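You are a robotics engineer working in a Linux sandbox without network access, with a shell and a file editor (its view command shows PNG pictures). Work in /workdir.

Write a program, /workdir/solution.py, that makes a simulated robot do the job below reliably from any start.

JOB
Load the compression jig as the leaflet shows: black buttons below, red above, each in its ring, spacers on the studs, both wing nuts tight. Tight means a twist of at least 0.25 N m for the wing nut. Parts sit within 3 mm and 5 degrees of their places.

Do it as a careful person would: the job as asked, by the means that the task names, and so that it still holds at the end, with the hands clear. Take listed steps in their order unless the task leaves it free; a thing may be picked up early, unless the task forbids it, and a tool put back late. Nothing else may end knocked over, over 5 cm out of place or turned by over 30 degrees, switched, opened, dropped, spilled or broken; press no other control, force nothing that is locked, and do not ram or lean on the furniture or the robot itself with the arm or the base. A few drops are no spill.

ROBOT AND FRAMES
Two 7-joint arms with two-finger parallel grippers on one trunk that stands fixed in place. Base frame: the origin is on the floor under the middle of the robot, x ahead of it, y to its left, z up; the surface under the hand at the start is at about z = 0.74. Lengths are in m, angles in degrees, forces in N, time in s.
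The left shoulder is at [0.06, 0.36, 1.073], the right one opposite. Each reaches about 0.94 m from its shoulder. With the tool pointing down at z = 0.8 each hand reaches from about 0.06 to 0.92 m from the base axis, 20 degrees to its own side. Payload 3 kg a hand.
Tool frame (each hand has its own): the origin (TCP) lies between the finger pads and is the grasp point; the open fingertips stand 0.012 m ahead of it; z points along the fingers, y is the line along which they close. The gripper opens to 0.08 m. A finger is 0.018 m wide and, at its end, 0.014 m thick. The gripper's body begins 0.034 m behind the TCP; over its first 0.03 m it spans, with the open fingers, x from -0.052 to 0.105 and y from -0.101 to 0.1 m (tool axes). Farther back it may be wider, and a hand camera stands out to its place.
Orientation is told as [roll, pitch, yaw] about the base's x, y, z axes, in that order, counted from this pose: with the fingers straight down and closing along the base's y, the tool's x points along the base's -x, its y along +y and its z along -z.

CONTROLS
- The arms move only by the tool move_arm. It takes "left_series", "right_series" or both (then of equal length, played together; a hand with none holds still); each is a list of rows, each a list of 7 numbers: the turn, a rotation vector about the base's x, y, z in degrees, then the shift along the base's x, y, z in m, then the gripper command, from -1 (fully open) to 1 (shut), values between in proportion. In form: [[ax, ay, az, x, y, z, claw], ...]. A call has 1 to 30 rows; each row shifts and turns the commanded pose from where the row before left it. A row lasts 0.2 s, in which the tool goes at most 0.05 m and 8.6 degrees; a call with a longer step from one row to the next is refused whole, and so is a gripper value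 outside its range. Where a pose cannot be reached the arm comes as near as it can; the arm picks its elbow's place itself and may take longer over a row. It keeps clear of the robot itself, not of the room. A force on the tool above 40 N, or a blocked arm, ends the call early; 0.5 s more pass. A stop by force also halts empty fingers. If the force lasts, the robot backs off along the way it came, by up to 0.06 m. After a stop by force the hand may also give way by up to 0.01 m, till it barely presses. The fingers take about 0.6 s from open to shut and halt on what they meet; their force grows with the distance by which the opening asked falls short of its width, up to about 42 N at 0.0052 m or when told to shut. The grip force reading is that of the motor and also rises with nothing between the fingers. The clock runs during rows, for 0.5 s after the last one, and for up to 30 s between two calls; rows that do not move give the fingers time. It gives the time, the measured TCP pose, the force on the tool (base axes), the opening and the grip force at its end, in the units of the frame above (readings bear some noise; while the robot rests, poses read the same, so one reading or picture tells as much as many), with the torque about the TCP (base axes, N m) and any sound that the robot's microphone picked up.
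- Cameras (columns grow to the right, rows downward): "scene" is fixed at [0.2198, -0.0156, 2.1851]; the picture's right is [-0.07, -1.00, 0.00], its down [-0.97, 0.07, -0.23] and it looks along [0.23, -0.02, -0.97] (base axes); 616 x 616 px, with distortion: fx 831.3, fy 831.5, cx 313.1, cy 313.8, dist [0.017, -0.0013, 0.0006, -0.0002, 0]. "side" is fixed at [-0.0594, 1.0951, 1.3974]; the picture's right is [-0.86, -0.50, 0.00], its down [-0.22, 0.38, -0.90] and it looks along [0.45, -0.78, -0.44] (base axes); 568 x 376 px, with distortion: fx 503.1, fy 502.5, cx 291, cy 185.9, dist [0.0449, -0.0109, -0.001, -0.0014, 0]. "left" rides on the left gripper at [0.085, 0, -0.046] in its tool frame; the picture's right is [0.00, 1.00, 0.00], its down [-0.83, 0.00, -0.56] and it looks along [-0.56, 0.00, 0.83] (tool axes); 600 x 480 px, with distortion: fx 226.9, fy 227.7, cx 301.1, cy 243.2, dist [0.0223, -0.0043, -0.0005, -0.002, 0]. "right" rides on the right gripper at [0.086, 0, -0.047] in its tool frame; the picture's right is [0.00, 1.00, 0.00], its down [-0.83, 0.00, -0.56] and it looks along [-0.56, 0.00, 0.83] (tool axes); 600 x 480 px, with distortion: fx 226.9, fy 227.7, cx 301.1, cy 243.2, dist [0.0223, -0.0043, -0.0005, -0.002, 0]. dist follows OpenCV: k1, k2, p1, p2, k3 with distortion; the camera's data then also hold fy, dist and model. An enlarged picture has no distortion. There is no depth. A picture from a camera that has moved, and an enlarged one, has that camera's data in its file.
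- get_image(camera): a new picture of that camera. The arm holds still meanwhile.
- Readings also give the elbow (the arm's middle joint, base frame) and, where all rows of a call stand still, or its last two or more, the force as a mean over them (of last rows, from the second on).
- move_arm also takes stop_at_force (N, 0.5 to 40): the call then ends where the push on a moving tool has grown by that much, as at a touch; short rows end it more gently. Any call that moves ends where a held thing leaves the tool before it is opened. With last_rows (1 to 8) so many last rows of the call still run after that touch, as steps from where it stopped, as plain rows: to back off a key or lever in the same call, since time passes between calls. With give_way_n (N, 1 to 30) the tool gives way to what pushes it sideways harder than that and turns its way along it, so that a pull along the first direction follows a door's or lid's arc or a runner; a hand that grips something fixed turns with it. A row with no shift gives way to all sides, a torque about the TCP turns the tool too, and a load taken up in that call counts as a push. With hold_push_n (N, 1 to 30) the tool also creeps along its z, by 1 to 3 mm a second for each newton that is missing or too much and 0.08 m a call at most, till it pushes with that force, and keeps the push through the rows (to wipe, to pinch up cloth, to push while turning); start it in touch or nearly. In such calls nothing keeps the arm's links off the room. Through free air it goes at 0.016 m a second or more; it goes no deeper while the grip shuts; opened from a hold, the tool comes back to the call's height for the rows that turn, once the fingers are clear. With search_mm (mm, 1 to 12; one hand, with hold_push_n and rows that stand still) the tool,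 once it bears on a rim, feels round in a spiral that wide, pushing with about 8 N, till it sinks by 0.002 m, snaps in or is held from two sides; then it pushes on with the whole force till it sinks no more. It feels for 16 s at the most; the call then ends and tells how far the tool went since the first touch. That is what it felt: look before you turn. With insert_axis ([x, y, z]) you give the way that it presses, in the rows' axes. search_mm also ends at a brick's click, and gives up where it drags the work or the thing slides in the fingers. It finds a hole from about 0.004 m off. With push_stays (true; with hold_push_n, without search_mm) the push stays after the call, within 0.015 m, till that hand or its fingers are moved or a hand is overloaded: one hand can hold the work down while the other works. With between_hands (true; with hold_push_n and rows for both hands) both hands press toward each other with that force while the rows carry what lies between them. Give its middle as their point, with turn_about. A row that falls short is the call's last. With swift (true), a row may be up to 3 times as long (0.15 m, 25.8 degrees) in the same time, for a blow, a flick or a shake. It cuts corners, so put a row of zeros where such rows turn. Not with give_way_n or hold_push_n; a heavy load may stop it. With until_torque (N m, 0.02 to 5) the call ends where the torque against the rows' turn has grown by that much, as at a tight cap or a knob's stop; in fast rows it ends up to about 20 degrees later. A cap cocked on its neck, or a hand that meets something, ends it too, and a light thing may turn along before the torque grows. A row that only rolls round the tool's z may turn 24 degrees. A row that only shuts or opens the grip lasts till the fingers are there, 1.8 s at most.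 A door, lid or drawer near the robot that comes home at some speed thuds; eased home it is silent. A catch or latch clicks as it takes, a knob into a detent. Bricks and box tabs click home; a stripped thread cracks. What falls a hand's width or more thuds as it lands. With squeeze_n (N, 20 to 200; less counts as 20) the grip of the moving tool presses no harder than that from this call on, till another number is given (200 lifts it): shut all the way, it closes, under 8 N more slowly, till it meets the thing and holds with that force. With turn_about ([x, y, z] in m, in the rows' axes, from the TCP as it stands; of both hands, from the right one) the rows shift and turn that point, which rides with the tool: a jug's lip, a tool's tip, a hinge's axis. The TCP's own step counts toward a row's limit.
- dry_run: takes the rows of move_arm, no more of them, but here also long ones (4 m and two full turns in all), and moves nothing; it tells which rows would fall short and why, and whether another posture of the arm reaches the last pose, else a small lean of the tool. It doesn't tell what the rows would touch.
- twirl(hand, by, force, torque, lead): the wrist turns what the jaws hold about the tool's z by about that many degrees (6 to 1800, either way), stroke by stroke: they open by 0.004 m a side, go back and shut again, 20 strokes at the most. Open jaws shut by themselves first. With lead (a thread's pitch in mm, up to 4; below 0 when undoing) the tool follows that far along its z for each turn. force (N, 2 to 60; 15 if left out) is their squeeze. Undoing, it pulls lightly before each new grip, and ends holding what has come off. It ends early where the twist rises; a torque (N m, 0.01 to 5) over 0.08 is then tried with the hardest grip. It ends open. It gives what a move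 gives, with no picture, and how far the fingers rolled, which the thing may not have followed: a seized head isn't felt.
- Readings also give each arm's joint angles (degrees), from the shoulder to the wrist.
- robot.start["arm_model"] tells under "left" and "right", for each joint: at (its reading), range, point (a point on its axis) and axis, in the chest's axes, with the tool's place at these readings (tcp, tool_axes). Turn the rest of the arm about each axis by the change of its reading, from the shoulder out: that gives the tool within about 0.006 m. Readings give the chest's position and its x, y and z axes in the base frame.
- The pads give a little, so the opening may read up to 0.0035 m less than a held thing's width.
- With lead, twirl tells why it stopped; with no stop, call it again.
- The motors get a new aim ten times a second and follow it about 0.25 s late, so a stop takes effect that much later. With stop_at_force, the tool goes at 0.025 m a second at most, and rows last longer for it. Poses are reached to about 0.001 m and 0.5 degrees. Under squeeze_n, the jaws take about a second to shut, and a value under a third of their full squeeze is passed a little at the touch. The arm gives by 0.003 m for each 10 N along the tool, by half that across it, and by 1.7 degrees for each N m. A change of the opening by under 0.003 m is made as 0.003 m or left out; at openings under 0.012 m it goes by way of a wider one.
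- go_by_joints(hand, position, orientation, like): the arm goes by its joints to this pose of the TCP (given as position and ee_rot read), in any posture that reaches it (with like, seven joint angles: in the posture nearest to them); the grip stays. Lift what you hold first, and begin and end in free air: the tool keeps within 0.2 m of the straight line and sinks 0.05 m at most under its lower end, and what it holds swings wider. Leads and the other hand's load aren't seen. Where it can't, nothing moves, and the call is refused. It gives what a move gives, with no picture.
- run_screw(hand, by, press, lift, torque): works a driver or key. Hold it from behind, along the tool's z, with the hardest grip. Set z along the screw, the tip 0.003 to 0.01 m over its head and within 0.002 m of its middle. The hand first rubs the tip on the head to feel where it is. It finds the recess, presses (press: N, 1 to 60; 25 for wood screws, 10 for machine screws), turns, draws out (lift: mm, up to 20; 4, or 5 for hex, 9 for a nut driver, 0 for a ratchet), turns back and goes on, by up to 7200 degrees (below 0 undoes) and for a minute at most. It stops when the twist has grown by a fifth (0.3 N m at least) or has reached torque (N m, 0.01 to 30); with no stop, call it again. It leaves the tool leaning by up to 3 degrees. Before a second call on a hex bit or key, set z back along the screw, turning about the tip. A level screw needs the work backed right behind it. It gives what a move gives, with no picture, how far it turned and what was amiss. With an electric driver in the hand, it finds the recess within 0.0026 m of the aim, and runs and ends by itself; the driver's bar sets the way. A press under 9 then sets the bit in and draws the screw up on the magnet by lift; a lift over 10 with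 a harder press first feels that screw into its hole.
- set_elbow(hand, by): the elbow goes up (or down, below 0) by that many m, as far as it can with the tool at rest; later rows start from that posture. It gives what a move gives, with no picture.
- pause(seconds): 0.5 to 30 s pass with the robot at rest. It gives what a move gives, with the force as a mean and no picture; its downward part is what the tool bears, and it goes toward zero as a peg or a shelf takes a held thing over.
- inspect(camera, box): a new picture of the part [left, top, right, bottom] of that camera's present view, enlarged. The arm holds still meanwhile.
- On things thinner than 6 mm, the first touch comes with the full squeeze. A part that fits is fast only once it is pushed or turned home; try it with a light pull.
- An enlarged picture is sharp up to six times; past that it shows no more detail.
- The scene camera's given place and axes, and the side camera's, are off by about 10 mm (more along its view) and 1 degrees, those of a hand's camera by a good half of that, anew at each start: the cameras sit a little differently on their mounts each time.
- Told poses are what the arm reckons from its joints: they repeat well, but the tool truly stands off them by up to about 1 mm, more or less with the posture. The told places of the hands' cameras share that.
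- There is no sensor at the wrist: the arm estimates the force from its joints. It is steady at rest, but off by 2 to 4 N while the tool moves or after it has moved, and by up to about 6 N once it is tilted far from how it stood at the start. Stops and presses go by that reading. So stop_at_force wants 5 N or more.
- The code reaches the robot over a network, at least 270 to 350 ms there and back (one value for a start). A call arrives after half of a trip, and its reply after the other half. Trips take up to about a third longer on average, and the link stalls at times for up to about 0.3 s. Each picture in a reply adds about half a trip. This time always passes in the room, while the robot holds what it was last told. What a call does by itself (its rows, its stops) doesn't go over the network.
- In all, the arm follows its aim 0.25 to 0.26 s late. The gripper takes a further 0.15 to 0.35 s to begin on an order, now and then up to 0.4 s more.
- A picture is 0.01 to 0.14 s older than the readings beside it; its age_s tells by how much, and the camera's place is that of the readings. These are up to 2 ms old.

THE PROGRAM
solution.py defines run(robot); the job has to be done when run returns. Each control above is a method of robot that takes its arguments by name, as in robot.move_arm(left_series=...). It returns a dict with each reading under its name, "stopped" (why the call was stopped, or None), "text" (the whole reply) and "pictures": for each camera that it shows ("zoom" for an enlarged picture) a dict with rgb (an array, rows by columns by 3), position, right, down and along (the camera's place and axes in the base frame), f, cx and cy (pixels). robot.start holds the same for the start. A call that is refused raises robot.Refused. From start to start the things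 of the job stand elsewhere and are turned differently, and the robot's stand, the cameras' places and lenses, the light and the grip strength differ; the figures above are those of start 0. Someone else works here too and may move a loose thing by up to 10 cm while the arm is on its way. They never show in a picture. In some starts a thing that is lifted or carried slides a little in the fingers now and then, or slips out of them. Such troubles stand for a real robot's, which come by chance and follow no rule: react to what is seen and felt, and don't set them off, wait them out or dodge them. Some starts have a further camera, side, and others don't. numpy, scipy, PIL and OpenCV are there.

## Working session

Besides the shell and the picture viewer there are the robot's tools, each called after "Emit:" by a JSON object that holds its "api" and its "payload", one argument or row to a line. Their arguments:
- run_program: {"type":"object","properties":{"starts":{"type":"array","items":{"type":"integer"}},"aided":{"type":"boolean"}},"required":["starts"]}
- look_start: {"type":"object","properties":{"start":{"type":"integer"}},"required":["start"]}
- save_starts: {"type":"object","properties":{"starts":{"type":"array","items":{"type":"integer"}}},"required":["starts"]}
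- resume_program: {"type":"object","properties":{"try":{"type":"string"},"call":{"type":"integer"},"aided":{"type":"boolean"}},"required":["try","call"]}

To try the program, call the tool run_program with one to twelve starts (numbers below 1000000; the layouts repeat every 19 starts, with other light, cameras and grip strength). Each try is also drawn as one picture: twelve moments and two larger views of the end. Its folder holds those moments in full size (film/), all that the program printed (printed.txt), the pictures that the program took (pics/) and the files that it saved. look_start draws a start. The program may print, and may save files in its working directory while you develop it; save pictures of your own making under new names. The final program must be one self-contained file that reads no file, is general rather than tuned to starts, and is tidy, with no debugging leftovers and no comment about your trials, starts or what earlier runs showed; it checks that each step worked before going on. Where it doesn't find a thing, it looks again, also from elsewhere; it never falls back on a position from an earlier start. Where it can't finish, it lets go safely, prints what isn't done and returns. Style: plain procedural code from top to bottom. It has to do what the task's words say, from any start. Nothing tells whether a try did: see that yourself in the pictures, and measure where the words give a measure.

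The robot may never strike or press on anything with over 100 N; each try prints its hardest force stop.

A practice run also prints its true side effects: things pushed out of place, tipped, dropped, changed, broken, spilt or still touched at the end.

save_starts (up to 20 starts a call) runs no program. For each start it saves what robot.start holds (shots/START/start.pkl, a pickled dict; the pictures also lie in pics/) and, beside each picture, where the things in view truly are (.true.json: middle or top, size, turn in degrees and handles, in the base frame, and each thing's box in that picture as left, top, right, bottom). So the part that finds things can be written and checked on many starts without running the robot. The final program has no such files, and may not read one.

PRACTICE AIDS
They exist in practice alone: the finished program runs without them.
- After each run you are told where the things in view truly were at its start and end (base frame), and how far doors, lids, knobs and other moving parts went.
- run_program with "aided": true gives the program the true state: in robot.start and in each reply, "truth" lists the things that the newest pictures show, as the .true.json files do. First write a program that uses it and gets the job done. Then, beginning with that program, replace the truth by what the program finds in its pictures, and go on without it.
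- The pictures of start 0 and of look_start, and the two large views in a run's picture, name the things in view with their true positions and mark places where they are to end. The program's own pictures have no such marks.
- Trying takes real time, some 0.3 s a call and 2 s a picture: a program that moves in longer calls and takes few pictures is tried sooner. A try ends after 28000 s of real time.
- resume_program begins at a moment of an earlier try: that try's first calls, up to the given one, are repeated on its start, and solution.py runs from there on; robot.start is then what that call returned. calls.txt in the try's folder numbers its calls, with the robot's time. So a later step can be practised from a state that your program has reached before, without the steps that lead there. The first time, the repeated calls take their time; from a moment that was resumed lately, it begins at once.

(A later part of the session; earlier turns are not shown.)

```bash
cd /workdir; cat src/g_handle.py src/h_nuts.py src/i_run.py
```

```text
# ---------------------------------------------------------------- picking and placing
# A grip has the hand, the stance that takes the part, the part's pose in the tool's frame and its width.

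def obstacles(s, thing, place, radius):
    """Points on everything near a place but the thing itself."""
    points = np.vstack([s.clutter] + [spot(pose, SHAPES[kind].skin) for kind, pose in others(s, thing)])
    return points[np.hypot(*(points[:, :2] - place[:2]).T) < radius]


def clearance(stance, opening, points):
    """The least distance from the hand to the points, and from its body to the bench."""
    position, axes = tool_pose(stance)
    boxes = hand_boxes(opening)
    middles, halves = boxes.mean(1), (boxes[:, 1] - boxes[:, 0]) / 2
    over_bench = (position[2] + middles @ axes[2] - halves @ np.abs(axes[2]))[:5].min() - BENCH
    gaps = np.maximum(np.abs(((points - position) @ axes)[:, None] - middles) - halves, 0)
    return min(np.sqrt((gaps ** 2).sum(2).min(initial=1)), over_bench)


def finger_drop(axes):
    """How far the fingers' lowest corner lies under the tool's origin."""
    return 0.012 * abs(axes[2, 2]) + 0.009 * abs(axes[2, 0])


def crowding(gap):
    return 3 * ramp(gap, 0.012, 0.002) + ramp(gap, 0.03, 0.012) * 0.3


def grips(kind, pose):
    """The ways to take a part between the pads, each with a cost."""
    skin = SHAPES[kind].skin
    bottom = spot(pose, skin)[:, 2].min()
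    angles = (0, 180) if kind in PLATES else (0, 180, 20, -20, 160, 200, 90, 270) if kind == "nut" else range(0, 360, 15)
    for angle, tilt, roll in product(angles, (0, 10, -10, 20, -20, 30, 40, 48), (0, 4, -4, 8, -8) if kind in PLATES else [0]):
        by_wings = kind == "nut" and angle % 180 == 90
        line = pose[1] @ towards(angle + 90)
        slope = np.degrees(np.arcsin(line[2]))
        if abs(slope) > 25:
            continue
        axes = turn([0, 0, heading(line) - 90]) @ turn([slope, 0, 0]) @ turn([0, tilt, 0]) @ FINGERS_DOWN
        middle = spot(pose, UP * (0.015 if by_wings else 0.006 if kind == "nut" else HEIGHT[kind] / 2))
        width = 0.042 if by_wings else WIDTH[kind]
        floor = max(bottom - 0.003, BENCH + 0.002) if kind in PLATES else bottom + 0.002
        rise = max(floor + finger_drop(axes) + abs(line[2]) * (width / 2 + 0.02) - middle[2], 0)
        upward = np.cross(line, towards(heading(line) + 90))
        tool = middle + upward * rise / upward[2], axes
        frame = pose if kind == "nut" else nudged(pose, [0, 0, 0, 0, 0, angle])
        yield SimpleNamespace(stance=stance_for(tool) + [0, 0, 0, roll, 0, 0], hold=chained(inverse(tool), frame), width=width, by_wings=by_wings,
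                              cost=abs(tilt) / 20 + abs(roll) / 2 + abs(slope) / 5 + 3 * by_wings + 0.3 * (kind == "nut" and angle % 90 > 0))


def stance_at_seat(s, hand, seat, grip, thing):
    """The best stance that puts a held part on its seat, or None."""
    goal, best = chained(s.jig, upright(*seat.place)), (np.inf, None)
    if grip.by_wings:
        return None
    points = obstacles(s, thing, goal[0], 0.14)
    flip = np.diag([1, -1, -1]) if grip.hold[1][2, 2] > 0 and seat.kind not in ("nut", *PLATES) else np.eye(3)
    hold = spot(grip.hold, UP * HEIGHT[seat.kind] * (flip[2, 2] < 0)), grip.hold[1] @ flip
    for pose in turned_about(goal, (0, 180) if seat.kind in PLATES else range(0, 360, 15)):
        stance = stance_for(chained(pose, inverse(hold)))
        if seat.kind == "spacer":
            stance[2] = max(stance[2], BENCH + STUD_TOP - 0.0305)
        if np.abs(stance[3:5]).max() > (6 if seat.kind == "nut" else 22):
            return None
        if reachable(s, hand, stance) and reachable(s, hand, at_height(stance, TRAVEL_Z)):
            gap, wrist = clearance(stance, grip.width + 0.009, points), wrist_turn(s, hand, stance)
            along = abs(wrap(stance[5] - heading(s.jig[1][:, 0]), 180))
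            cost = crowding(gap) + (abs(wrist - 100) / 30 if seat.kind == "nut" else abs(wrist) / 200 + along / 200)
            if gap > 0.001 and cost < best[0]:
                best = cost, stance
    return best[1]


def best_grip(s, thing, seat, hands):
    """The cheapest grip that is free of obstacles; one that reaches the seat too comes first."""
    points, options = obstacles(s, thing, thing.pose[0], 0.2), []
    for grip in grips(thing.kind, thing.pose):
        for hand in hands:
            if reachable(s, hand, grip.stance) and reachable(s, hand, grip.stance + np.r_[0.03 * UP, 0, 0, 0]):
                cost = (grip.cost + abs(wrist_turn(s, hand, grip.stance)) / 200 + abs(apart(grip.stance, s.shoulder[hand]) - 0.5)
                        + 0.2 * (hand != s.hand) + s.rng.uniform(0, 0.5) * max(thing.tries - 2, 0))
                options.append((cost, SimpleNamespace(**vars(grip), hand=hand)))
    best, reaches = (np.inf, None), {}
    for cost, grip in sorted(options, key=lambda option: option[0]):
        if cost >= best[0]:
            break
        gap = clearance(grip.stance, grip.width + 0.012, points)
        if gap > 0.001:
            key = grip.hand, grip.by_wings, round(grip.hold[1][0, 2], 1), round(grip.hold[1][1, 2], 1)
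            if key not in reaches:
                reaches[key] = stance_at_seat(s, grip.hand, seat, grip, thing) is not None
            cost += crowding(gap) + (0 if reaches[key] else 6 + least_lean(thing.kind, grip)[0] / 4)
            if cost < best[0]:
                best = cost, grip
    return best[1]


def least_lean(kind, grip):
    """How nearly upright a held part can be put down, and the tilt of the tool for that."""
    options = []
    for tilt in range(-20, 49, 2):
        angle = lean(chained(tool_pose(np.r_[0, 0, 0, 0, tilt, 0]), grip.hold))
        options.append((angle if kind in ("nut", *PLATES) else min(angle, 180 - angle), tilt))
    return min(options)


def stance_at_bare_place(s, grip, thing, seat):
    """A stance that puts a held part down on the bare bench, where a hand that reaches its seat can take it."""
    hand, here = grip.hand, s.stance[grip.hand]
    tilt, goal = least_lean(thing.kind, grip)[1], spot(s.jig, seat.place)
    takers = [other for other in HANDS if spare_reach(s, other, np.r_[goal[:2], BENCH + 0.04, 0, 0, 0]) > 0.003] or HANDS
    size = np.abs(SHAPES[thing.kind].skin).max()
    options = []
    for place in GRID[::10, ::10][s.bare[::10, ::10] > size * 0.6 + 0.015]:
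        if any(0.36 < apart(place, s.shoulder[other]) < 0.76 for other in takers):
            options.append((apart(place, here) + 0.3 * apart(place, goal) - 3 * min(s.bare[cell(place)], size + 0.05), place))
    for _, place in sorted(options, key=lambda option: option[0]):
        points = obstacles(s, thing, place, 0.2)
        for swing in sorted(range(-120, 121, 20), key=lambda angle: abs(angle - wrist_turn(s, hand, here))):
            stance = np.r_[place, 0, 0, tilt, easy_yaw(s, hand, np.r_[place, 0]) + swing]
            skin = spot(chained(tool_pose(stance), grip.hold), SHAPES[thing.kind].skin)
            stance[2] = BENCH + max(-skin[:, 2].min(), finger_drop(tool_pose(stance)[1]) + 0.001)
            room = np.linalg.norm(points[:, None, :2] - skin[::6, :2], axis=2).min(initial=1)
            if (room > 0.025 and min(s.bare[cell(point)] for point in skin[::6]) > 0.015 and reachable(s, hand, stance)
                    and clearance(stance, grip.width + 0.02, points) > 0.008):
                return stance
    raise RuntimeError("there is no room to put a part down")


def holds(s, grip):
    return abs(s.now[grip.hand + "_width"] + 0.0012 - grip.width) < 0.0035


def seen_hold(s, thing, grip):
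    """The held part's pose in the tool's frame as the camera sees it, and how well it is confirmed."""
    tool = tool_pose(s.stance[grip.hand])
    pose = chained(tool, grip.hold)
    view = snap(s, grip.hand, spot(pose, SHAPES[thing.kind].skin))
    guesses = [nudged(pose, [0, 0, z, 0, tilt, 0]) for z in np.arange(-0.006, 0.003, 0.001) for tilt in (0, -6, 6)]
    span = 0.004 * (thing.kind in PLATES)
    slack = [0.0001 + span, 0.001, 0.003, 0.7, 3, 3 if thing.kind == "nut" else 0.7]
    pose, quality = fit([view], thing.kind, guesses, [], slack, span, 0.001)
    return chained(inverse(tool), pose), quality


def let_go(s, hand, opening):
    set_jaws(s, hand, opening)
    move(s, hand, [within_reach(s, hand, at_height(s.stance[hand], s.stance[hand][2] + 0.04))], step=0.03)
    s.grip = None


def pick_up(s, thing, seat):
    """Looks at a part closely and grips it; gives the grip, or None where it was not there or not caught."""
    thing.tries += 1
    grip = best_grip(s, thing, seat, HANDS)
    hand = s.hand = grip.hand if grip else min(HANDS, key=lambda name: abs(apart(thing.pose[0], s.shoulder[name]) - 0.5))
    make_way(s, hand)
    s.opening[hand] = 0.08
    travel(s, hand, lookout(s, hand, thing.pose[0], grip.stance[5] if grip else easy_yaw(s, hand, thing.pose[0])))
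    if not examine(s, hand, thing):
        s.blanks.append((thing.kind, thing.pose[0]))
        s.loose = [other for other in s.loose if other is not thing]
        survey(s)
        return None
    grip = best_grip(s, thing, seat, HANDS)
    if grip is None:
        raise RuntimeError(f"a part ({thing.kind}) lies where no hand can take it")
    if grip.hand != hand:
        s.hand = grip.hand
        return None
    s.opening[hand] = grip.width + 0.012
    if travel(s, hand, at_height(grip.stance, grip.stance[2] + 0.025)) or move(s, hand, [grip.stance], stop_at_force=10):
        let_go(s, hand, s.opening[hand])
        return None
    set_jaws(s, hand, 0.0)
    if not holds(s, grip):
        let_go(s, hand, grip.width + 0.016)
        return None
    s.grip = grip
    grip.first_seen = seen_hold(s, thing, grip)[0]
    return grip


def follow_slide(s, thing, grip):
    """Corrects the hold by how far the part has slid since it was gripped; tells whether it was seen well."""
    seen, quality = seen_hold(s, thing, grip)
    slide = chained(seen, inverse(grip.first_seen))
    moved = chained(slide, grip.hold)
    if np.linalg.norm(moved[0] - grip.hold[0]) > 0.0008 or Rotation.from_matrix(slide[1]).magnitude() > np.radians(2):
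        grip.hold, grip.first_seen = moved, seen
    return quality > 0.35


def put_down(s, thing, seat, grip):
    """Puts a held part on a bare place, from where it can be taken anew."""
    stance = stance_at_bare_place(s, grip, thing, seat)
    if travel(s, grip.hand, at_height(stance, stance[2] + 0.012)) or not holds(s, grip):
        return False
    move(s, grip.hand, [stance], stop_at_force=8)
    pose = chained(tool_pose(s.stance[grip.hand]), grip.hold)
    thing.pose = upright(*spot(pose, UP * HEIGHT[thing.kind] / 2)[:2], BENCH, heading(pose[1][:, 0]))
    let_go(s, grip.hand, grip.width + 0.02)
    return True


def carry_to_seat(s, thing, seat, grip):
    """Brings a held part over its seat and looks at both; gives the stance that seats it, or None."""
    hand = grip.hand
    stance = stance_at_seat(s, hand, seat, grip, thing)
    if stance is None:
        return None
    over = at_height(stance, TRAVEL_Z)
    if thing.kind in PLATES:
        over[:3] += 0.075 * s.jig[1][:, 1] * np.sign((s.shoulder[hand] - s.jig[0]) @ s.jig[1][:, 1])
    if travel(s, hand, within_reach(s, hand, over)) or not holds(s, grip) or not follow_slide(s, thing, grip):
        return None
    held = [(thing.kind, chained(tool_pose(s.stance[hand]), grip.hold))]
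    if not place_jig(s, [snap(s, hand, spot(s.jig, SHAPES["jig"].skin))], held=held):
        return None
    return stance_at_seat(s, hand, seat, grip, thing)


def lower_onto_seat(s, seat, grip, stance):
    """Lowers a held part gently, over the studs if it has holes; tells whether it got down."""
    hand, depth = grip.hand, stance[2] - seat.place[2] - BENCH
    if seat.kind == "spacer":
        depth = grip.hold[0][2]
    above = at_height(stance, stance[2] + 0.015 if seat.kind in BUTTONS else BENCH + STUD_TOP + depth + 0.004)
    if travel(s, hand, above) or not holds(s, grip):
        return False
    goal = at_height(stance, stance[2] - 0.0005)
    lowest = stance[2] + (0.0095 if seat.kind == "nut" else 0.003)
    for _ in range(3):
        move(s, hand, [goal], stop_at_force=8)
        if s.stance[hand][2] < lowest or seat.kind in BUTTONS or not holds(s, grip):
            break
        play(s, hand, [np.zeros(6)] * 2, hold_push_n=6, search_mm=3)
        goal[:2] = s.stance[hand][:2]
    threaded = seat.kind == "spacer" and s.stance[hand][2] - depth < BENCH + STUD_TOP - 0.015
    return holds(s, grip) and (s.stance[hand][2] < lowest or threaded)


def bring(s, thing, seat):
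    """Takes a part to its seat, or else nearer to it; tells whether it is seated."""
    grip = pick_up(s, thing, seat)
    if grip is None:
        return False
    stance = carry_to_seat(s, thing, seat, grip)
    if stance is not None and lower_onto_seat(s, seat, grip, stance):
        s.loose = [other for other in s.loose if other is not thing]
        seat.filled = upright(*seat.place)
        if seat.kind == "nut":
            start_nut(s, seat, grip)
        let_go(s, grip.hand, grip.width + 0.009)
        return True
    if not holds(s, grip) or not put_down(s, thing, seat, grip):
        let_go(s, grip.hand, grip.width + 0.009)
        survey(s)
    return False


# ---------------------------------------------------------------- wing nuts

PITCH = 0.00125


def spin(s, hand, axis, by, pace, **options):
    """Turns the tool clockwise about an upright axis, sinking with the thread."""
    count = int(np.ceil(by / pace))
    offset = (s.stance[hand][:3] - axis) * [1, 1, 0]
    path = np.round([turn([0, 0, -angle]) @ offset - offset - UP * PITCH * angle / 360 for angle in np.linspace(0, by, count + 1)], 4)
    return play(s, hand, [np.r_[0, 0, -by / count, shift] for shift in np.diff(path, axis=0)], **options)


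def start_nut(s, seat, grip):
    here = s.stance[grip.hand]
    spin(s, grip.hand, spot(tool_pose(here), grip.hold[0]), min(wrist_turn(s, grip.hand, here) + 135, 220), 7.5, until_torque=0.7)


def nut_hand(s, seats):
    """The hand that stands most at ease over these seats."""
    return max(HANDS, key=lambda hand: min(spare_reach(s, hand, np.r_[spot(s.jig, seat.place) + 0.014 * UP, 0, 0, 0]) for seat in seats))


def see_nut(s, hand, seat, yaw):
    """Looks at the jig and at the nut on a stud; tells whether both were seen."""
    for side in (yaw, yaw - 90):
        travel(s, hand, lookout(s, hand, spot(s.jig, seat.place), side, BENCH + 0.125))
        view = snap(s, hand, spot(s.jig, SHAPES["jig"].skin))
        if not place_jig(s, [view]):
            continue
        guess = chained(s.jig, upright(*seat.place[:2], seat.filled[0][2], heading(seat.filled[1][:, 0])))
        guesses = [nudged(guess, [0, 0, z, 0, 0, angle]) for z in (0, -0.002, 0.002) for angle in range(0, 180, 10)]
        screens = solids_of([("jig", s.jig)] + [part for part in stacked(s) if part[0] == "top"])
        pose, quality = fit([view], "nut", guesses, screens, [0.0002, 0.0002, 0.003, 0.5, 0.5, 6], 0, 0.001)
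        if quality > 0.45:
            seat.filled = chained(inverse(s.jig), pose)
            return True
    return False


def stroke(s, hand, seat, by, pace, torque):
    """Turns a nut once. Gives how far it went on the stud, how far it dragged the jig and whether the twist stopped it."""
    before, jig_before = heading(seat.filled[1][:, 0]), heading(s.jig[1][:, 0])
    axis = spot(s.jig, np.r_[seat.place[:2], max(seat.filled[0][2], seat.place[2] + 0.001)])
    easy = easy_yaw(s, hand, axis)
    wrist = wrap(before + jig_before - 15 - easy - 45, 180) + 45
    by = min(by, wrist + 140)
    stance = np.r_[axis + 0.0145 * UP, 0, 0, easy + wrist]
    s.opening[hand] = 0.032
    if move(s, hand, [at_height(stance, BENCH + 0.105)]) or move(s, hand, [stance], stop_at_force=10):
        let_go(s, hand, 0.032)
        return (0, 0, False) if see_nut(s, hand, seat, stance[5]) else None
    set_jaws(s, hand, 0.0)
    stopped = spin(s, hand, axis, by, pace, until_torque=torque)
    turned = wrist - wrist_turn(s, hand, s.stance[hand])
    let_go(s, hand, 0.032)
    if not see_nut(s, hand, seat, easy + wrap(wrist - turned + 15 - 45, 180) + 45):
        return None
    dragged = wrap(jig_before - heading(s.jig[1][:, 0]))
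    advance = turned - 40 + wrap(before - heading(seat.filled[1][:, 0]) - turned + 40, 180)
    return advance, dragged, bool(stopped)


def run_nut_down(s, seat):
    """Spins a nut down to the top plate; tells whether it got there."""
    hand = s.hand if spare_reach(s, s.hand, np.r_[spot(s.jig, seat.place) + 0.014 * UP, 0, 0, 0]) > 0 else nut_hand(s, [seat])
    make_way(s, hand)
    seat.filled = upright(*seat.place[:2], seat.place[2] + 0.006)
    if not see_nut(s, hand, seat, easy_yaw(s, hand, s.jig[0]) + 45):
        return False
    for _ in range(30):
        if seat.filled[0][2] < seat.place[2] + 0.001:
            return True
        if stroke(s, hand, seat, 180, 20, 0.7) is None:
            return False
    return False


def tighten(s):
    """Tightens the nuts by turns, till each in turn only drags the jig along."""
    nuts = [seat for seat in s.seats if seat.kind == "nut"]
    tight = 0
    for seat in nuts * 20:
        hand = nut_hand(s, nuts)
        if spare_reach(s, hand, np.r_[spot(s.jig, seat.place) + 0.014 * UP, 0, 0, 0]) < 0:
            hand = nut_hand(s, [seat])
        make_way(s, hand)
        if not see_nut(s, hand, seat, easy_yaw(s, hand, s.jig[0]) + 45):
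            raise RuntimeError("a wing nut is not seen on its stud")
        result = stroke(s, hand, seat, 90, 6, 0.75)
        if result and result[2]:
            result = stroke(s, hand, seat, 34, 4, 1.2)
        tight = tight + 1 if result and result[0] < 12 and result[1] > 1 else 0
        if tight == 2:
            return
    raise RuntimeError("the wing nuts did not come tight")


# ---------------------------------------------------------------- the job

def leaflet_seats():
    """The parts' places on the jig, in the leaflet's order."""
    seats, z = [], BASE_TOP
    for button, plate in zip(BUTTONS, PLATES):
        seats += [("spacer", x, z) for x in STUDS] + [(button, x, z) for x in RINGS] + [(plate, 0.0, z + HEIGHT[button])]
        z += HEIGHT[button] + HEIGHT[plate]
    seats += [("nut", x, z) for x in STUDS]
    return [SimpleNamespace(kind=kind, place=np.array([x, 0.0, z]), filled=None) for kind, x, z in seats]


def set_up(robot):
    start = robot.start
    s = SimpleNamespace(robot=robot, now=start, seats=leaflet_seats(), loose=[], blanks=[], jig=None, grip=None, hand=HANDS[0],
                        stance={}, opening={}, shoulder={}, told_mount={}, mount_error={}, lens={}, rng=np.random.default_rng(0))
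    for hand in HANDS:
        picture = start["pictures"][hand]
        s.stance[hand], s.opening[hand], s.mount_error[hand] = reading(s, hand), 0.08, np.zeros(6)
        s.shoulder[hand] = np.array(start["chest position"]) + start["arm_model"][hand]["point"][0]
        s.told_mount[hand] = chained(inverse(tool_pose(s.stance[hand])), told_camera(picture))
        s.lens[hand] = as_view(s, hand, picture)
    return s


def load_jig(s):
    """Fills the seats in their order, checking the stack after each part."""
    for _ in range(6 * len(s.seats)):
        seat = next((seat for seat in s.seats if not seat.filled), None)
        if seat is None:
            return
        parts = [thing for thing in s.loose if thing.kind == seat.kind]
        if not parts:
            survey(s)
            continue
        thing = min(parts, key=lambda part: apart(part.pose[0], spot(s.jig, seat.place)))
        if not bring(s, thing, seat):
            continue
        if seat.kind != "nut":
            check_stack(s, s.hand)
        elif not run_nut_down(s, seat):
            seat.filled = None
            survey(s)
    raise RuntimeError("too many attempts failed")


def run(robot):
    s = set_up(robot)
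    try:
        get_bearings(s)
        load_jig(s)
        tighten(s)
        print("The jig is loaded and both wing nuts are tight.")
    except (RuntimeError, robot.Refused) as trouble:
        missing = [seat.kind for seat in s.seats if not seat.filled]
        print(f"Not done: {trouble}. Parts not in place: {', '.join(missing) or 'none'}. The wing nuts are not tight.")
    for hand in HANDS:
        park(s, hand)
```

```bash
cd /workdir; cat dev/debug.py dev/env.py dev/trace.py dev/nutlog.py dev/ed.py dev/build.py
```

```text
# ======== dev-only logging wrapper
import re, pickle, time, traceback, functools
_L = open('log.txt', 'w'); _V = []; stance_of = reading; _D = SimpleNamespace(depth=0, calls=0, truth=None, s=None)
def _f(x):
    if isinstance(x, tuple) and len(x) == 2 and isinstance(x[1], np.ndarray) and x[1].shape == (3, 3):
        e = Rotation.from_matrix(x[1]).as_euler('xyz', degrees=True)
        return '<%.1f %.1f %.1f|%.1f %.1f %.1f>' % (*(x[0] * 1e3), *e)
    if isinstance(x, np.ndarray) and x.shape == (6,): return '[%.1f %.1f %.1f|%.1f %.1f %.1f]' % (*(x[:3] * 1e3), *x[3:])
    if isinstance(x, np.ndarray): return str(np.round(x, 4).tolist()) if x.size < 5 else '#'
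    if isinstance(x, (float, np.floating)): return '%.3g' % x
    if isinstance(x, SimpleNamespace):
        d = vars(x)
        if 'robot' in d: return ''
        if 'rgb' in d: return 'v%d' % d.get('n', -1)
        if 'place' in d: return 'seat(%s %.0f %s)' % (x.kind, x.place[0] * 1e3, _f(x.filled))
        if 'hold' in d: return 'grip(%s %s hold %s)' % (x.hand, _f(x.stance), _f(x.hold))
        if 'pose' in d: return '%s%s' % (x.kind, _f(x.pose))
    if isinstance(x, (list, tuple)): return '(' + ' '.join(_f(y) for y in x) + ')' if len(x) < 5 else '(%s ..%d)' % (_f(x[0]), len(x))
    if isinstance(x, dict): return ' '.join('%s=%s' % (k, _f(v)) for k, v in x.items())
    return re.sub(r'stopped in row (\d+) \(\w+ hand\): ([^;]{0,45}).*', r'STOP\1 \2', str(x))
def _log(t): _L.write('  ' * _D.depth + t + '\n'); _L.flush()
def _wrap(name, pre):
    fn = globals()[name]
    def w(*a, **k):
        head = name + ' ' + ' '.join(_f(x) for x in (a[:2] if name in ('fit', 'colour_agrees') else a)) + ' ' + _f(k)
        if pre: _log('%s @%d' % (head, _D.calls)); _D.depth += 1
        try: r = fn(*a, **k)
        finally: _D.depth -= pre
        s = _D.s; extra = ''
        if name in ('move', 'spin', 'set_jaws') or (name == 'play' and 'search_mm' in k):
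            h = a[1]; extra = ' at %s w%.1f F%s M%s' % (_f(stance_of(s, h)), s.now[h + '_width'] * 1e3, s.now[h + '_ft_force'], s.now[h + '_moment'][2])
            if name == 'move':
                off = a[2][-1] - stance_of(s, h); head = 'move %s %s %s' % (h[0], _f(a[2][-1]), _f(k))
                extra = ' off %.1f %.1f %.1f|%.1f' % (*(off[:3] * 1e3), np.abs(wrap(off[3:])).max()) + (extra if r or k.get('stop_at_force') else '')
                drift = wrap(SIDE[h] * wrist_turn(s, h, stance_of(s, h)) - 45 - s.now[h + '_joint angles'][6])
                if abs(drift) > 30: extra += ' DRIFT %.0f %s' % (drift, s.now[h + '_joint angles'])
                if np.linalg.norm(off[:3]) > 0.006 and not r: extra += ' SHORT ' + s.now['text'][:300].replace('\n', ' ')
            if name == 'play': head = 'search'
        elif name == 'play': return r
        if name == 'fit' and _D.truth:
            c = spot(r[0], [0, 0, HEIGHT.get(a[1], 0.073) / 2]); nm = {'jig': 'com', 'black': 'rub', 'red': 'rub', 'nut': 'win'}.get(a[1], a[1][:3])
            ts = [t for t in _D.truth if t['name'].startswith(nm)]
            if ts:
                t = min(ts, key=lambda t: np.linalg.norm(c - t['centre'])); extra = ' vs truth %s tilt %s yaw %s' % (np.round((c - t['centre']) * 1e3, 1), t.get('tilt'), t.get('yaw'))
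        if name == 'take_stock': extra = ' jig %s loose %s' % (_f(s.jig), ' '.join('%s(%.0f %.0f)' % (t.kind, *(t.pose[0][:2] * 1e3)) for t in s.loose))
        if name == 'calibrate': extra = ' mount ' + _f(s.mount_error[a[1]])
        if name == 'seen_hold': head = name
        if name == 'check_seat': extra = ' ' + _f(a[2])
        _log(('' if pre else head) + '-> ' + (name + ' ' if pre else '') + _f(r) + extra)
        return r
    globals()[name] = w
_order, _as_view, _set_up, _run = order, as_view, set_up, run
def order(s, name, **k):
    _D.calls += 1
    r = _order(s, name, **k)
    if r.get('truth') and name in ('get_image', 'inspect'): _D.truth = r['truth']
    if r.get('sound') or 'thud' in r.get('text', '') or 'crack' in r.get('text', ''): _log('SOUND ' + str(r.get('sound') or r['text'][-200:]))
    return r
def as_view(s, hand, picture):
    v = _as_view(s, hand, picture); v.n = len(_V)
    _V.append(dict(picture, rgb=cv2.imencode('.jpg', picture['rgb'], [cv2.IMWRITE_JPEG_QUALITY, 97, cv2.IMWRITE_JPEG_SAMPLING_FACTOR, cv2.IMWRITE_JPEG_SAMPLING_FACTOR_444])[1], hand=hand, truth=_D.truth, mount=s.mount_error[hand], call=_D.calls,
                   jig=s.jig, filled=[x.filled for x in s.seats], loose=[(t.kind, t.pose) for t in s.loose], read={k: x for k, x in s.now.items() if k not in ('pictures', 'text', 'truth', 'arm_model')}))
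    return v
def set_up(robot):
    _D.s = _set_up(robot); return _D.s
for _n in 'fit move spin play set_jaws take_stock best_grip stance_at_bare_place colour_agrees seen_hold'.split():
    if _n in globals(): _wrap(_n, 0)
for _n in 'calibrate survey examine check_stack check_seat pick_up follow_slide put_down carry_to_seat lower_onto_seat bring see_nut stroke run_nut_down tighten search_jig find_lost'.split():
    if _n in globals(): _wrap(_n, 1)
def run(robot):
    t0 = time.time()
    try: _run(robot)
    except Exception:
        _log(traceback.format_exc()); print(traceback.format_exc()[-300:])
    _L.write('STACK ' + ' '.join(_f(x) for x in _D.s.seats) + '\n'); _log('END sim %.0f s, real %.0f s, %d calls' % (_D.s.now['clock'], time.time() - t0, _D.calls))
    pickle.dump(_V, open('log.pkl', 'wb'))
import sys,glob; sys.path.insert(0,'/workdir/dev')
from lib import *
for f in sorted(glob.glob('/workdir/src/[a-y]_*.py')): exec(compile(open(f).read(),f,'exec'))
stance_of=reading
KIND={'compression jig':'jig','spacer ring':'spacer','rubber button':'black','middle plate':'middle','top plate':'top','wing nut':'nut'}
def state(start):
    st=pickle.load(open(f'/workdir/shots/{start%19}/start.pkl','rb'))
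    s=SimpleNamespace(now=st,told_mount={},mount_error={h:np.zeros(6) for h in HANDS},shoulder={h:np.array([0.06,0.36*SIDE[h],1.073]) for h in HANDS})
    for h in HANDS:
        p,R=tool_pose(stance_of(s,h)); c=st['pictures'][h]; A=np.array([c['right'],c['down'],c['along']]).T; U,_,V=np.linalg.svd(A)
        s.told_mount[h]=((c['position']-p)@R,R.T@U@V)
    return s
def view_of(s,l):
    s.now=l['read']; return as_view(s,l['hand'],l)
def true_pose(t):
    return upright(t['centre'][0],t['centre'][1],t['foot_top_z'][0],t['yaw'])
def draw(view,kind,pose,screens=[],scale=2,crop=None,im=None):
    pts,n,pa=seen_edges(view,kind,pose,screens); uv=project(view,spot(pose,pts))
    if im is None: im=cv2.resize(np.clip(view.rgb*170/np.percentile(view.rgb,80),0,255).astype('u1'),None,fx=scale,fy=scale,interpolation=cv2.INTER_CUBIC)
    for q in uv: cv2.circle(im,tuple(int(x) for x in np.round((q+0.5)*scale-0.5)),1,(0,255,0),-1)
    if crop:
        c=((project(view,spot(pose,[0,0,0.008]))+0.5)*scale).astype(int); c=np.clip(c,crop,np.array(im.shape[1::-1])-crop)
        im=im[c[1]-crop:c[1]+crop,c[0]-crop:c[0]+crop]
    return im
def replay(run):
    """state + function giving view n of a debug log"""
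    st=int(run.split('start')[-1])%19
    s=set_up(SimpleNamespace(start=pickle.load(open(f'/workdir/shots/{st}/start.pkl','rb'))))
    L=load(f'/workdir/runs/{run}/log.pkl')
    for l in L[:2]:
        s.now=l['read']; s.told_mount[l['hand']]=chained(inverse(tool_pose(stance_of(s,l['hand']))),told_camera(l)); s.lens[l['hand']]=as_view(s,l['hand'],l)
    last={l['hand']:l['mount'] for l in L}
    def view(n,final=True):
        l=L[n]; s.now=l['read']; s.stance={h:reading(s,h) for h in HANDS}; s.mount_error[l['hand']]=last[l['hand']] if final else l['mount']; s.jig=l['jig']
        for x,f in zip(s.seats,l['filled']): x.filled=f
        s.loose=[SimpleNamespace(kind=k,pose=p,tries=0) for k,p in l['loose']]
        return as_view(s,l['hand'],l)
    return s,L,view
def P(t):
    a=[float(x) for x in t.replace('|',' ').strip('<>').split()]
    return np.array(a[:3])/1e3,Rotation.from_euler('xyz',a[3:],degrees=True).as_matrix()
def draw_hand(v,s,im,scale):
    tool=tool_pose(stance_of(s,v.hand))
    for lo,hi in hand_boxes(s.now[v.hand+'_width'])[5:]:
        C=np.array(list(product(*zip(lo,hi)))); uv=project(v,spot(tool,C))*scale
        for i in range(8):
            for j in range(i):
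                if (C[i]!=C[j]).sum()==1: cv2.line(im,tuple(uv[i].astype(int).tolist()),tuple(uv[j].astype(int).tolist()),(255,0,255),1)
    return im
exec(open('/workdir/dev/env.py').read())
L=pickle.load(open(f'/workdir/runs/{sys.argv[1]}/log.pkl','rb'))
last=None
for n,l in enumerate(L):
    if not l['truth']: continue
    J=[t for t in l['truth'] if t['name']=='compression jig']
    if not J: continue
    jp=upright(*J[0]['centre'][:2],BENCH,J[0]['yaw']); row=[]
    for t in l['truth']:
        if t['name'] in ('rubber button','top plate','middle plate','wing nut'):
            q=(np.array(t['centre'])-jp[0])@jp[1]*1e3
            if abs(q[0])<80 and abs(q[1])<30 and q[2]<80:
                if t['name'][0]=='r': row.append((q[2]//15*100+q[0],'%+.0f,%+.0f'%(q[0]-35*round(q[0]/35),q[1])))
                else: row.append((1000+q[2]*(t['name'][0]!='w')+(500+q[0])*(t['name'][0]=='w'),'%s z%.0f t%s'%(t['name'][0],q[2],t['tilt'])))
    txt=' | '.join(x for _,x in sorted(row))
    if n>=int(sys.argv[2]) and n%int(sys.argv[3])==0: print(n,l['call'],'yaw',J[0]['yaw'],txt)
import sys,re
on=len(sys.argv)>2
for line in open(f'/workdir/runs/{sys.argv[1]}/log.txt'):
    t=line.strip()
    if t.startswith('tighten'): on=True; print('TIGHTEN')
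    if not on: continue
    if t.startswith('stroke'): m=re.match(r'stroke\s+(\w)\w+ seat\(nut (\S+) <\S+ \S+ (\S+)\|\S+ \S+ (\S+)>\) (\S+) \S+ (\S+)\s+@(\d+)',t); cur='@%s %s %s z%s by%s T%s'%(m[7],m[1],m[2],m[3],m[5],m[6])
    if t.startswith('set_jaws') and ' 0 ->' in t and 'cur' in dir(): y0=float(re.search(r'(\S+)\] w',t)[1]); cur+=' '+re.search(r'w\d\S+ F\[.*\]',t)[0].replace(' ','')
    if t.startswith('spin') and 'cur' in dir():
        m=re.search(r'at \[\S+ \S+ (\S+)\|\S+ \S+ (\S+)\] (w\S+) (F\[.*\]) (M\S+)',t); cur+=' > turned %.0f z%s %s %s %s'%((y0-float(m[2]))%360,m[1],m[3],m[4].replace(' ',''),m[5])
    if t.startswith('fit') and ' nut' in t: v=re.search(r'v\d+',t)[0]; ty=t.split()[-1]
    if t.startswith('-> stroke'): print(cur,v,ty,t[10:])
def sub(p,a,b,n=1):
    p='/workdir/'+p; t=open(p).read(); assert a in t,(p,a); open(p,'w').write(t.replace(a,b) if n==0 else t.replace(a,b,n))
def between(p,a,b,new):
    p='/workdir/'+p; t=open(p).read(); i=t.index(a); j=t.index(b,i) if b else len(t); open(p,'w').write(t[:i]+new+t[j:])
import sys,glob
t=''.join(open(f).read() for f in sorted(glob.glob('/workdir/src/[a-y]_*.py')))
for a in sys.argv[1:]: t+=open('/workdir/dev/%s.py'%('debug' if a=='dev' else a)).read()
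compile(t,'solution.py','exec'); open('/workdir/solution.py','w').write(t); print(t.count('\n'),'lines')
```

```bash
cd /workdir; python3 dev/nutlog.py 016_start1 all | cut -c1-210 | head -50; ls runs/016_start1; cat runs/016_start1/printed.txt | tail -5
```

```text
@337 l -66 z64.9 by180 T0.7 w16.3F[0.5,3.5,0.5] > turned 180 z818.6 w16.0 F[-1.0,5.7,0.1] M-0.02 v105 -176.0 (172 0.0235 False)
@345 l -66 z64.8 by180 T0.7 w16.5F[-1.4,4.0,2.0] > turned 180 z818.8 w16.0 F[-2.5,5.0,-0.7] M-0.04 v106 12.0 (172 0.243 False)
@353 l -66 z64.2 by180 T0.7 w16.5F[0.4,4.4,0.2] > turned 180 z817.3 w16.0 F[-1.4,6.1,1.7] M0.08 v107 -160.0 (173 0.149 False)
@361 l -66 z63.7 by180 T0.7 w16.3F[-1.2,1.4,1.5] > turned 180 z818.1 w16.0 F[-4.4,5.6,3.1] M0.06 v108 26.0 (178 0.0399 False)
@369 l -66 z63.1 by180 T0.7 w16.2F[-0.8,3.6,2.0] > turned 180 z816.8 w16.0 F[-1.3,7.0,1.4] M0.03 v109 -151.0 (172 0.212 False)
@377 l -66 z62.4 by180 T0.7 w16.5F[-1.7,4.9,-0.3] > turned 180 z816.3 w16.0 F[-2.1,4.4,-1.2] M0.14 v110 37.0 (181 -0.0899 False)
@385 l -66 z62.1 by180 T0.7 w16.0F[-2.0,2.5,4.2] > turned 180 z816.4 w16.0 F[-0.2,5.5,3.1] M0.13 v111 -143.0 (171 0.112 False)
@393 l -66 z61.8 by180 T0.7 w16.5F[-1.2,3.7,1.2] > turned 180 z815.2 w16.0 F[-2.2,4.4,0.3] M0.02 v112 45.0 (172 0.274 False)
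@401 l -66 z60.9 by180 T0.7 w16.3F[-1.6,3.2,1.4] > turned 180 z814.7 w16.0 F[-3.8,9.8,2.4] M0.08 v113 -127.0 (172 0.258 False)
@409 l -66 z60.4 by180 T0.7 w16.3F[-1.4,2.9,3.9] > turned 180 z813.6 w16.0 F[-4.4,5.8,1.4] M0.07 v114 60.0 (172 -0.0198 False)
@434 r 66 z66.1 by180 T0.7 w16.2F[-0.3,-0.5,-0.5] > turned 179 z819.8 w16.0 F[-4.4,-1.3,-0.2] M0.12 v120 144.0 (169 0.246 False)
@442 r 66 z66.1 by180 T0.7 w16.6F[-1.8,0.1,0.0] > turned 180 z820.2 w16.0 F[-4.3,-2.1,-0.6] M-0.03 v121 -26.0 (181 0.455 False)
@450 r 66 z64.6 by180 T0.7 w16.0F[-3.2,-2.4,-0.5] > turned 180 z817.2 w16.0 F[-5.1,-5.7,-0.2] M0.0 v122 155.0 (173 -0.211 False)
@458 r 66 z64.6 by180 T0.7 w16.2F[-1.4,-1.5,-1.2] > turned 180 z817.8 w16.0 F[-4.2,-1.2,-1.1] M-0.15 v123 -19.0 (174 -0.693 False)
@466 r 66 z62.8 by180 T0.7 w16.3F[1.1,3.2,-0.6] > turned 180 z816.7 w16.0 F[2.0,0.5,-0.4] M-0.07 v124 167.0 (174 0.636 False)
@474 r 66 z62.4 by180 T0.7 w16.3F[-0.4,1.2,0.1] > turned 180 z816.4 w16.0 F[-0.2,-0.7,-0.9] M0.06 v125 -7.0 (176 -0.08 False)
@482 r 66 z61.6 by180 T0.7 w16.2F[-1.6,-1.1,0.1] > turned 180 z815.0 w16.0 F[0.9,-1.1,-0.7] M-0.02 v126 178.0 (174 -0.0361 False)
@490 r 66 z60.9 by180 T0.7 w16.3F[-1.7,0.3,0.4] > turned 180 z814.4 w16.0 F[1.6,1.3,-0.8] M-0.01 v127 3.0 (174 0.0627 False)
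@498 r 66 z60.1 by180 T0.7 w16.3F[0.4,1.7,0.2] > turned 180 z814.3 w16.0 F[2.4,-0.9,0.9] M-0.02 v128 -170.0 (173 -0.171 False)
TIGHTEN
@509 l -66 z59.8 by90 T0.75 w16.3F[-3.7,2.0,3.9] > turned 90 z814.2 w16.0 F[-5.5,5.1,2.8] M0.09 v130 -22.0 (89.2 0.0852 False)
@519 l 66 z58.9 by90 T0.75 w16.3F[-0.2,3.9,1.1] > turned 90 z813.8 w16.0 F[-6.9,0.7,1.9] M-0.02 v132 105.0 (87.8 0.0211 False)
@529 l -66 z58.9 by90 T0.75 w16.6F[1.4,2.0,1.8] > turned 90 z814.3 w16.0 F[-3.6,3.4,2.1] M0.08 v134 -104.0 (86.1 -0.0814 False)
@539 l 66 z57.9 by90 T0.75 w16.2F[-5.6,2.3,3.4] > turned 90 z814.1 w16.0 F[-17.2,3.9,3.5] M0.04 v136 22.0 (83.7 -0.233 False)
@549 l -66 z58.0 by90 T0.75 w16.3F[-4.4,4.0,1.2] > turned 90 z813.7 w16.0 F[-9.5,7.0,1.5] M0.16 v138 174.0 (81.5 0.212 False)
@559 l 66 z59.2 by90 T0.75 w16.2F[-1.0,4.1,0.8] > turned 90 z814.1 w16.0 F[-1.3,-0.3,0.7] M0.19 v140 -63.0 (87.6 -1.5 False)
@569 l -66 z58.0 by90 T0.75 w16.3F[-1.4,2.2,2.7] > turned 90 z814.5 w16.2 F[-9.8,3.0,2.9] M0.29 v142 96.0 (79.1 0.0103 False)
@579 l 66 z58.2 by90 T0.75 w16.0F[-4.4,2.0,1.6] > turned 90 z813.7 w16.2 F[-10.6,-2.7,2.8] M0.32 v144 -144.0 (79.6 -0.153 False)
@589 l -66 z57.1 by90 T0.75 w16.2F[-3.5,0.4,1.9] > turned 22 z814.2 w16.8 F[-1.9,2.7,1.1] M0.41 v146 96.0 (3.92 0.767 True)
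@597 l -66 z57.7 by34 T1.2 w16.2F[-3.6,4.2,2.5] > turned 32 z814.1 w17.3 F[-6.5,2.3,1.9] M0.72 v147 84.0 (10.3 0.0374 False)
@607 l 66 z58.2 by90 T0.75 w16.2F[-3.8,3.8,2.4] > turned 89 z814.0 w17.3 F[-7.3,4.5,3.7] M0.71 v149 154.0 (71.3 -0.262 False)
@617 l -66 z58.3 by90 T0.75 w16.0F[0.9,2.9,0.7] > turned 21 z815.1 w16.6 F[-1.6,2.6,0.7] M0.37 v151 86.0 (0.273 -0.024 True)
@625 l -66 z57.4 by34 T1.2 w16.3F[-1.2,-0.2,0.7] > turned 32 z814.1 w17.3 F[-1.8,3.5,1.3] M1.01 v152 75.0 (10.4 0.797 False)
@635 l 66 z57.9 by90 T0.75 w16.3F[-0.7,3.1,3.9] > turned 18 z814.7 w16.6 F[-1.0,1.7,0.8] M0.3 v154 161.0 (2.55 -0.0309 True)
@643 l 66 z57.2 by34 T1.2 w16.2F[-0.2,0.9,1.3] > turned 33 z814.2 w17.3 F[-1.7,1.6,2.7] M0.59 v155 147.0 (13.5 0.0294 False)
@653 l -66 z58.3 by90 T0.75 w16.2F[-2.7,1.8,3.1] > turned 24 z815.5 w16.8 F[0.6,-1.1,-0.9] M0.46 v157 81.0 (11.2 -0.113 True)
@661 l -66 z57.8 by34 T1.2 w16.0F[1.0,1.7,1.1] > turned 33 z814.6 w17.3 F[0.0,-1.5,4.2] M0.72 v158 61.0 (10.1 1.18 False)
@671 l 66 z58.9 by90 T0.75 w16.2F[-3.5,2.3,9.0] > turned 18 z814.7 w17.0 F[-0.7,1.6,1.0] M0.39 v160 157.0 (-3.37 2.1 True)
@679 l 66 z58.1 by34 T1.2 w16.2F[0.1,3.5,1.0] > turned 33 z814.6 w17.3 F[-7.2,4.9,6.3] M0.62 v161 144.0 (20.7 -0.029 False)
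@689 l -66 z58.2 by90 T0.75 w16.5F[-5.6,6.7,10.3] > turned 22 z814.5 w16.8 F[-1.1,-0.2,1.9] M0.15 v163 65.0 (1.93 0.0495 True)
@697 l -66 z58.7 by34 T1.2 w16.3F[-3.9,2.9,2.7] > turned 26 z814.4 w17.0 F[-0.1,-0.5,0.9] M0.38 v164 59.0 (3.87 1.08 True)
@707 l 66 z57.8 by90 T0.75 w16.2F[-3.1,1.1,5.4] > turned 20 z814.3 w16.8 F[-1.5,-0.3,1.3] M0.24 v166 153.0 (3 -0.558 True)
@715 l 66 z58.6 by34 T1.2 w16.2F[1.1,0.7,1.4] > turned 33 z814.7 w17.3 F[-5.0,3.2,2.2] M0.67 v167 139.0 (20.9 -0.00264 False)
@725 l -66 z57.7 by90 T0.75 w16.3F[-5.4,4.8,3.7] > turned 26 z814.6 w17.0 F[-1.8,2.6,0.0] M0.3 v169 60.0 (5.49 0.947 True)
@733 l -66 z58.8 by34 T1.2 w16.0F[1.9,0.7,2.8] > turned 33 z815.2 w16.8 F[-0.5,3.2,3.1] M0.5 v170 46.0 (13.7 0.351 False)
@743 l 66 z58.6 by90 T0.75 w16.2F[1.6,0.1,-0.2] > turned 19 z814.6 w17.0 F[-1.2,1.4,1.2] M0.34 v172 155.0 (0.605 -0.0259 True)
@751 l 66 z58.5 by34 T1.2 w16.2F[-0.5,0.6,3.5] > turned 32 z814.5 w17.9 F[-4.3,3.5,1.3] M0.99 v173 141.0 (14.3 0.0367 False)
@761 l -66 z57.2 by90 T0.75 w16.3F[-3.5,4.0,2.8] > turned 21 z814.3 w17.0 F[-0.4,0.3,-0.1] M0.29 v175 47.0 (-0.147 0.778 True)
@769 l -66 z57.0 by34 T1.2 w16.3F[-5.8,4.4,3.5] > turned 32 z814.2 w17.3 F[-1.6,-1.3,-1.3] M0.91 v176 35.0 (10.8 1.58 False)
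@779 l 66 z57.3 by90 T0.75 w16.2F[-1.3,1.2,4.2] > turned 20 z814.7 w17.3 F[-2.4,2.4,1.1] M0.76 v178 148.0 (0.258 -0.253 True)
calls.txt
film
film.png
log.pkl
log.txt
pics
printed.txt
solution.py
The jig is loaded and both wing nuts are tight.
```

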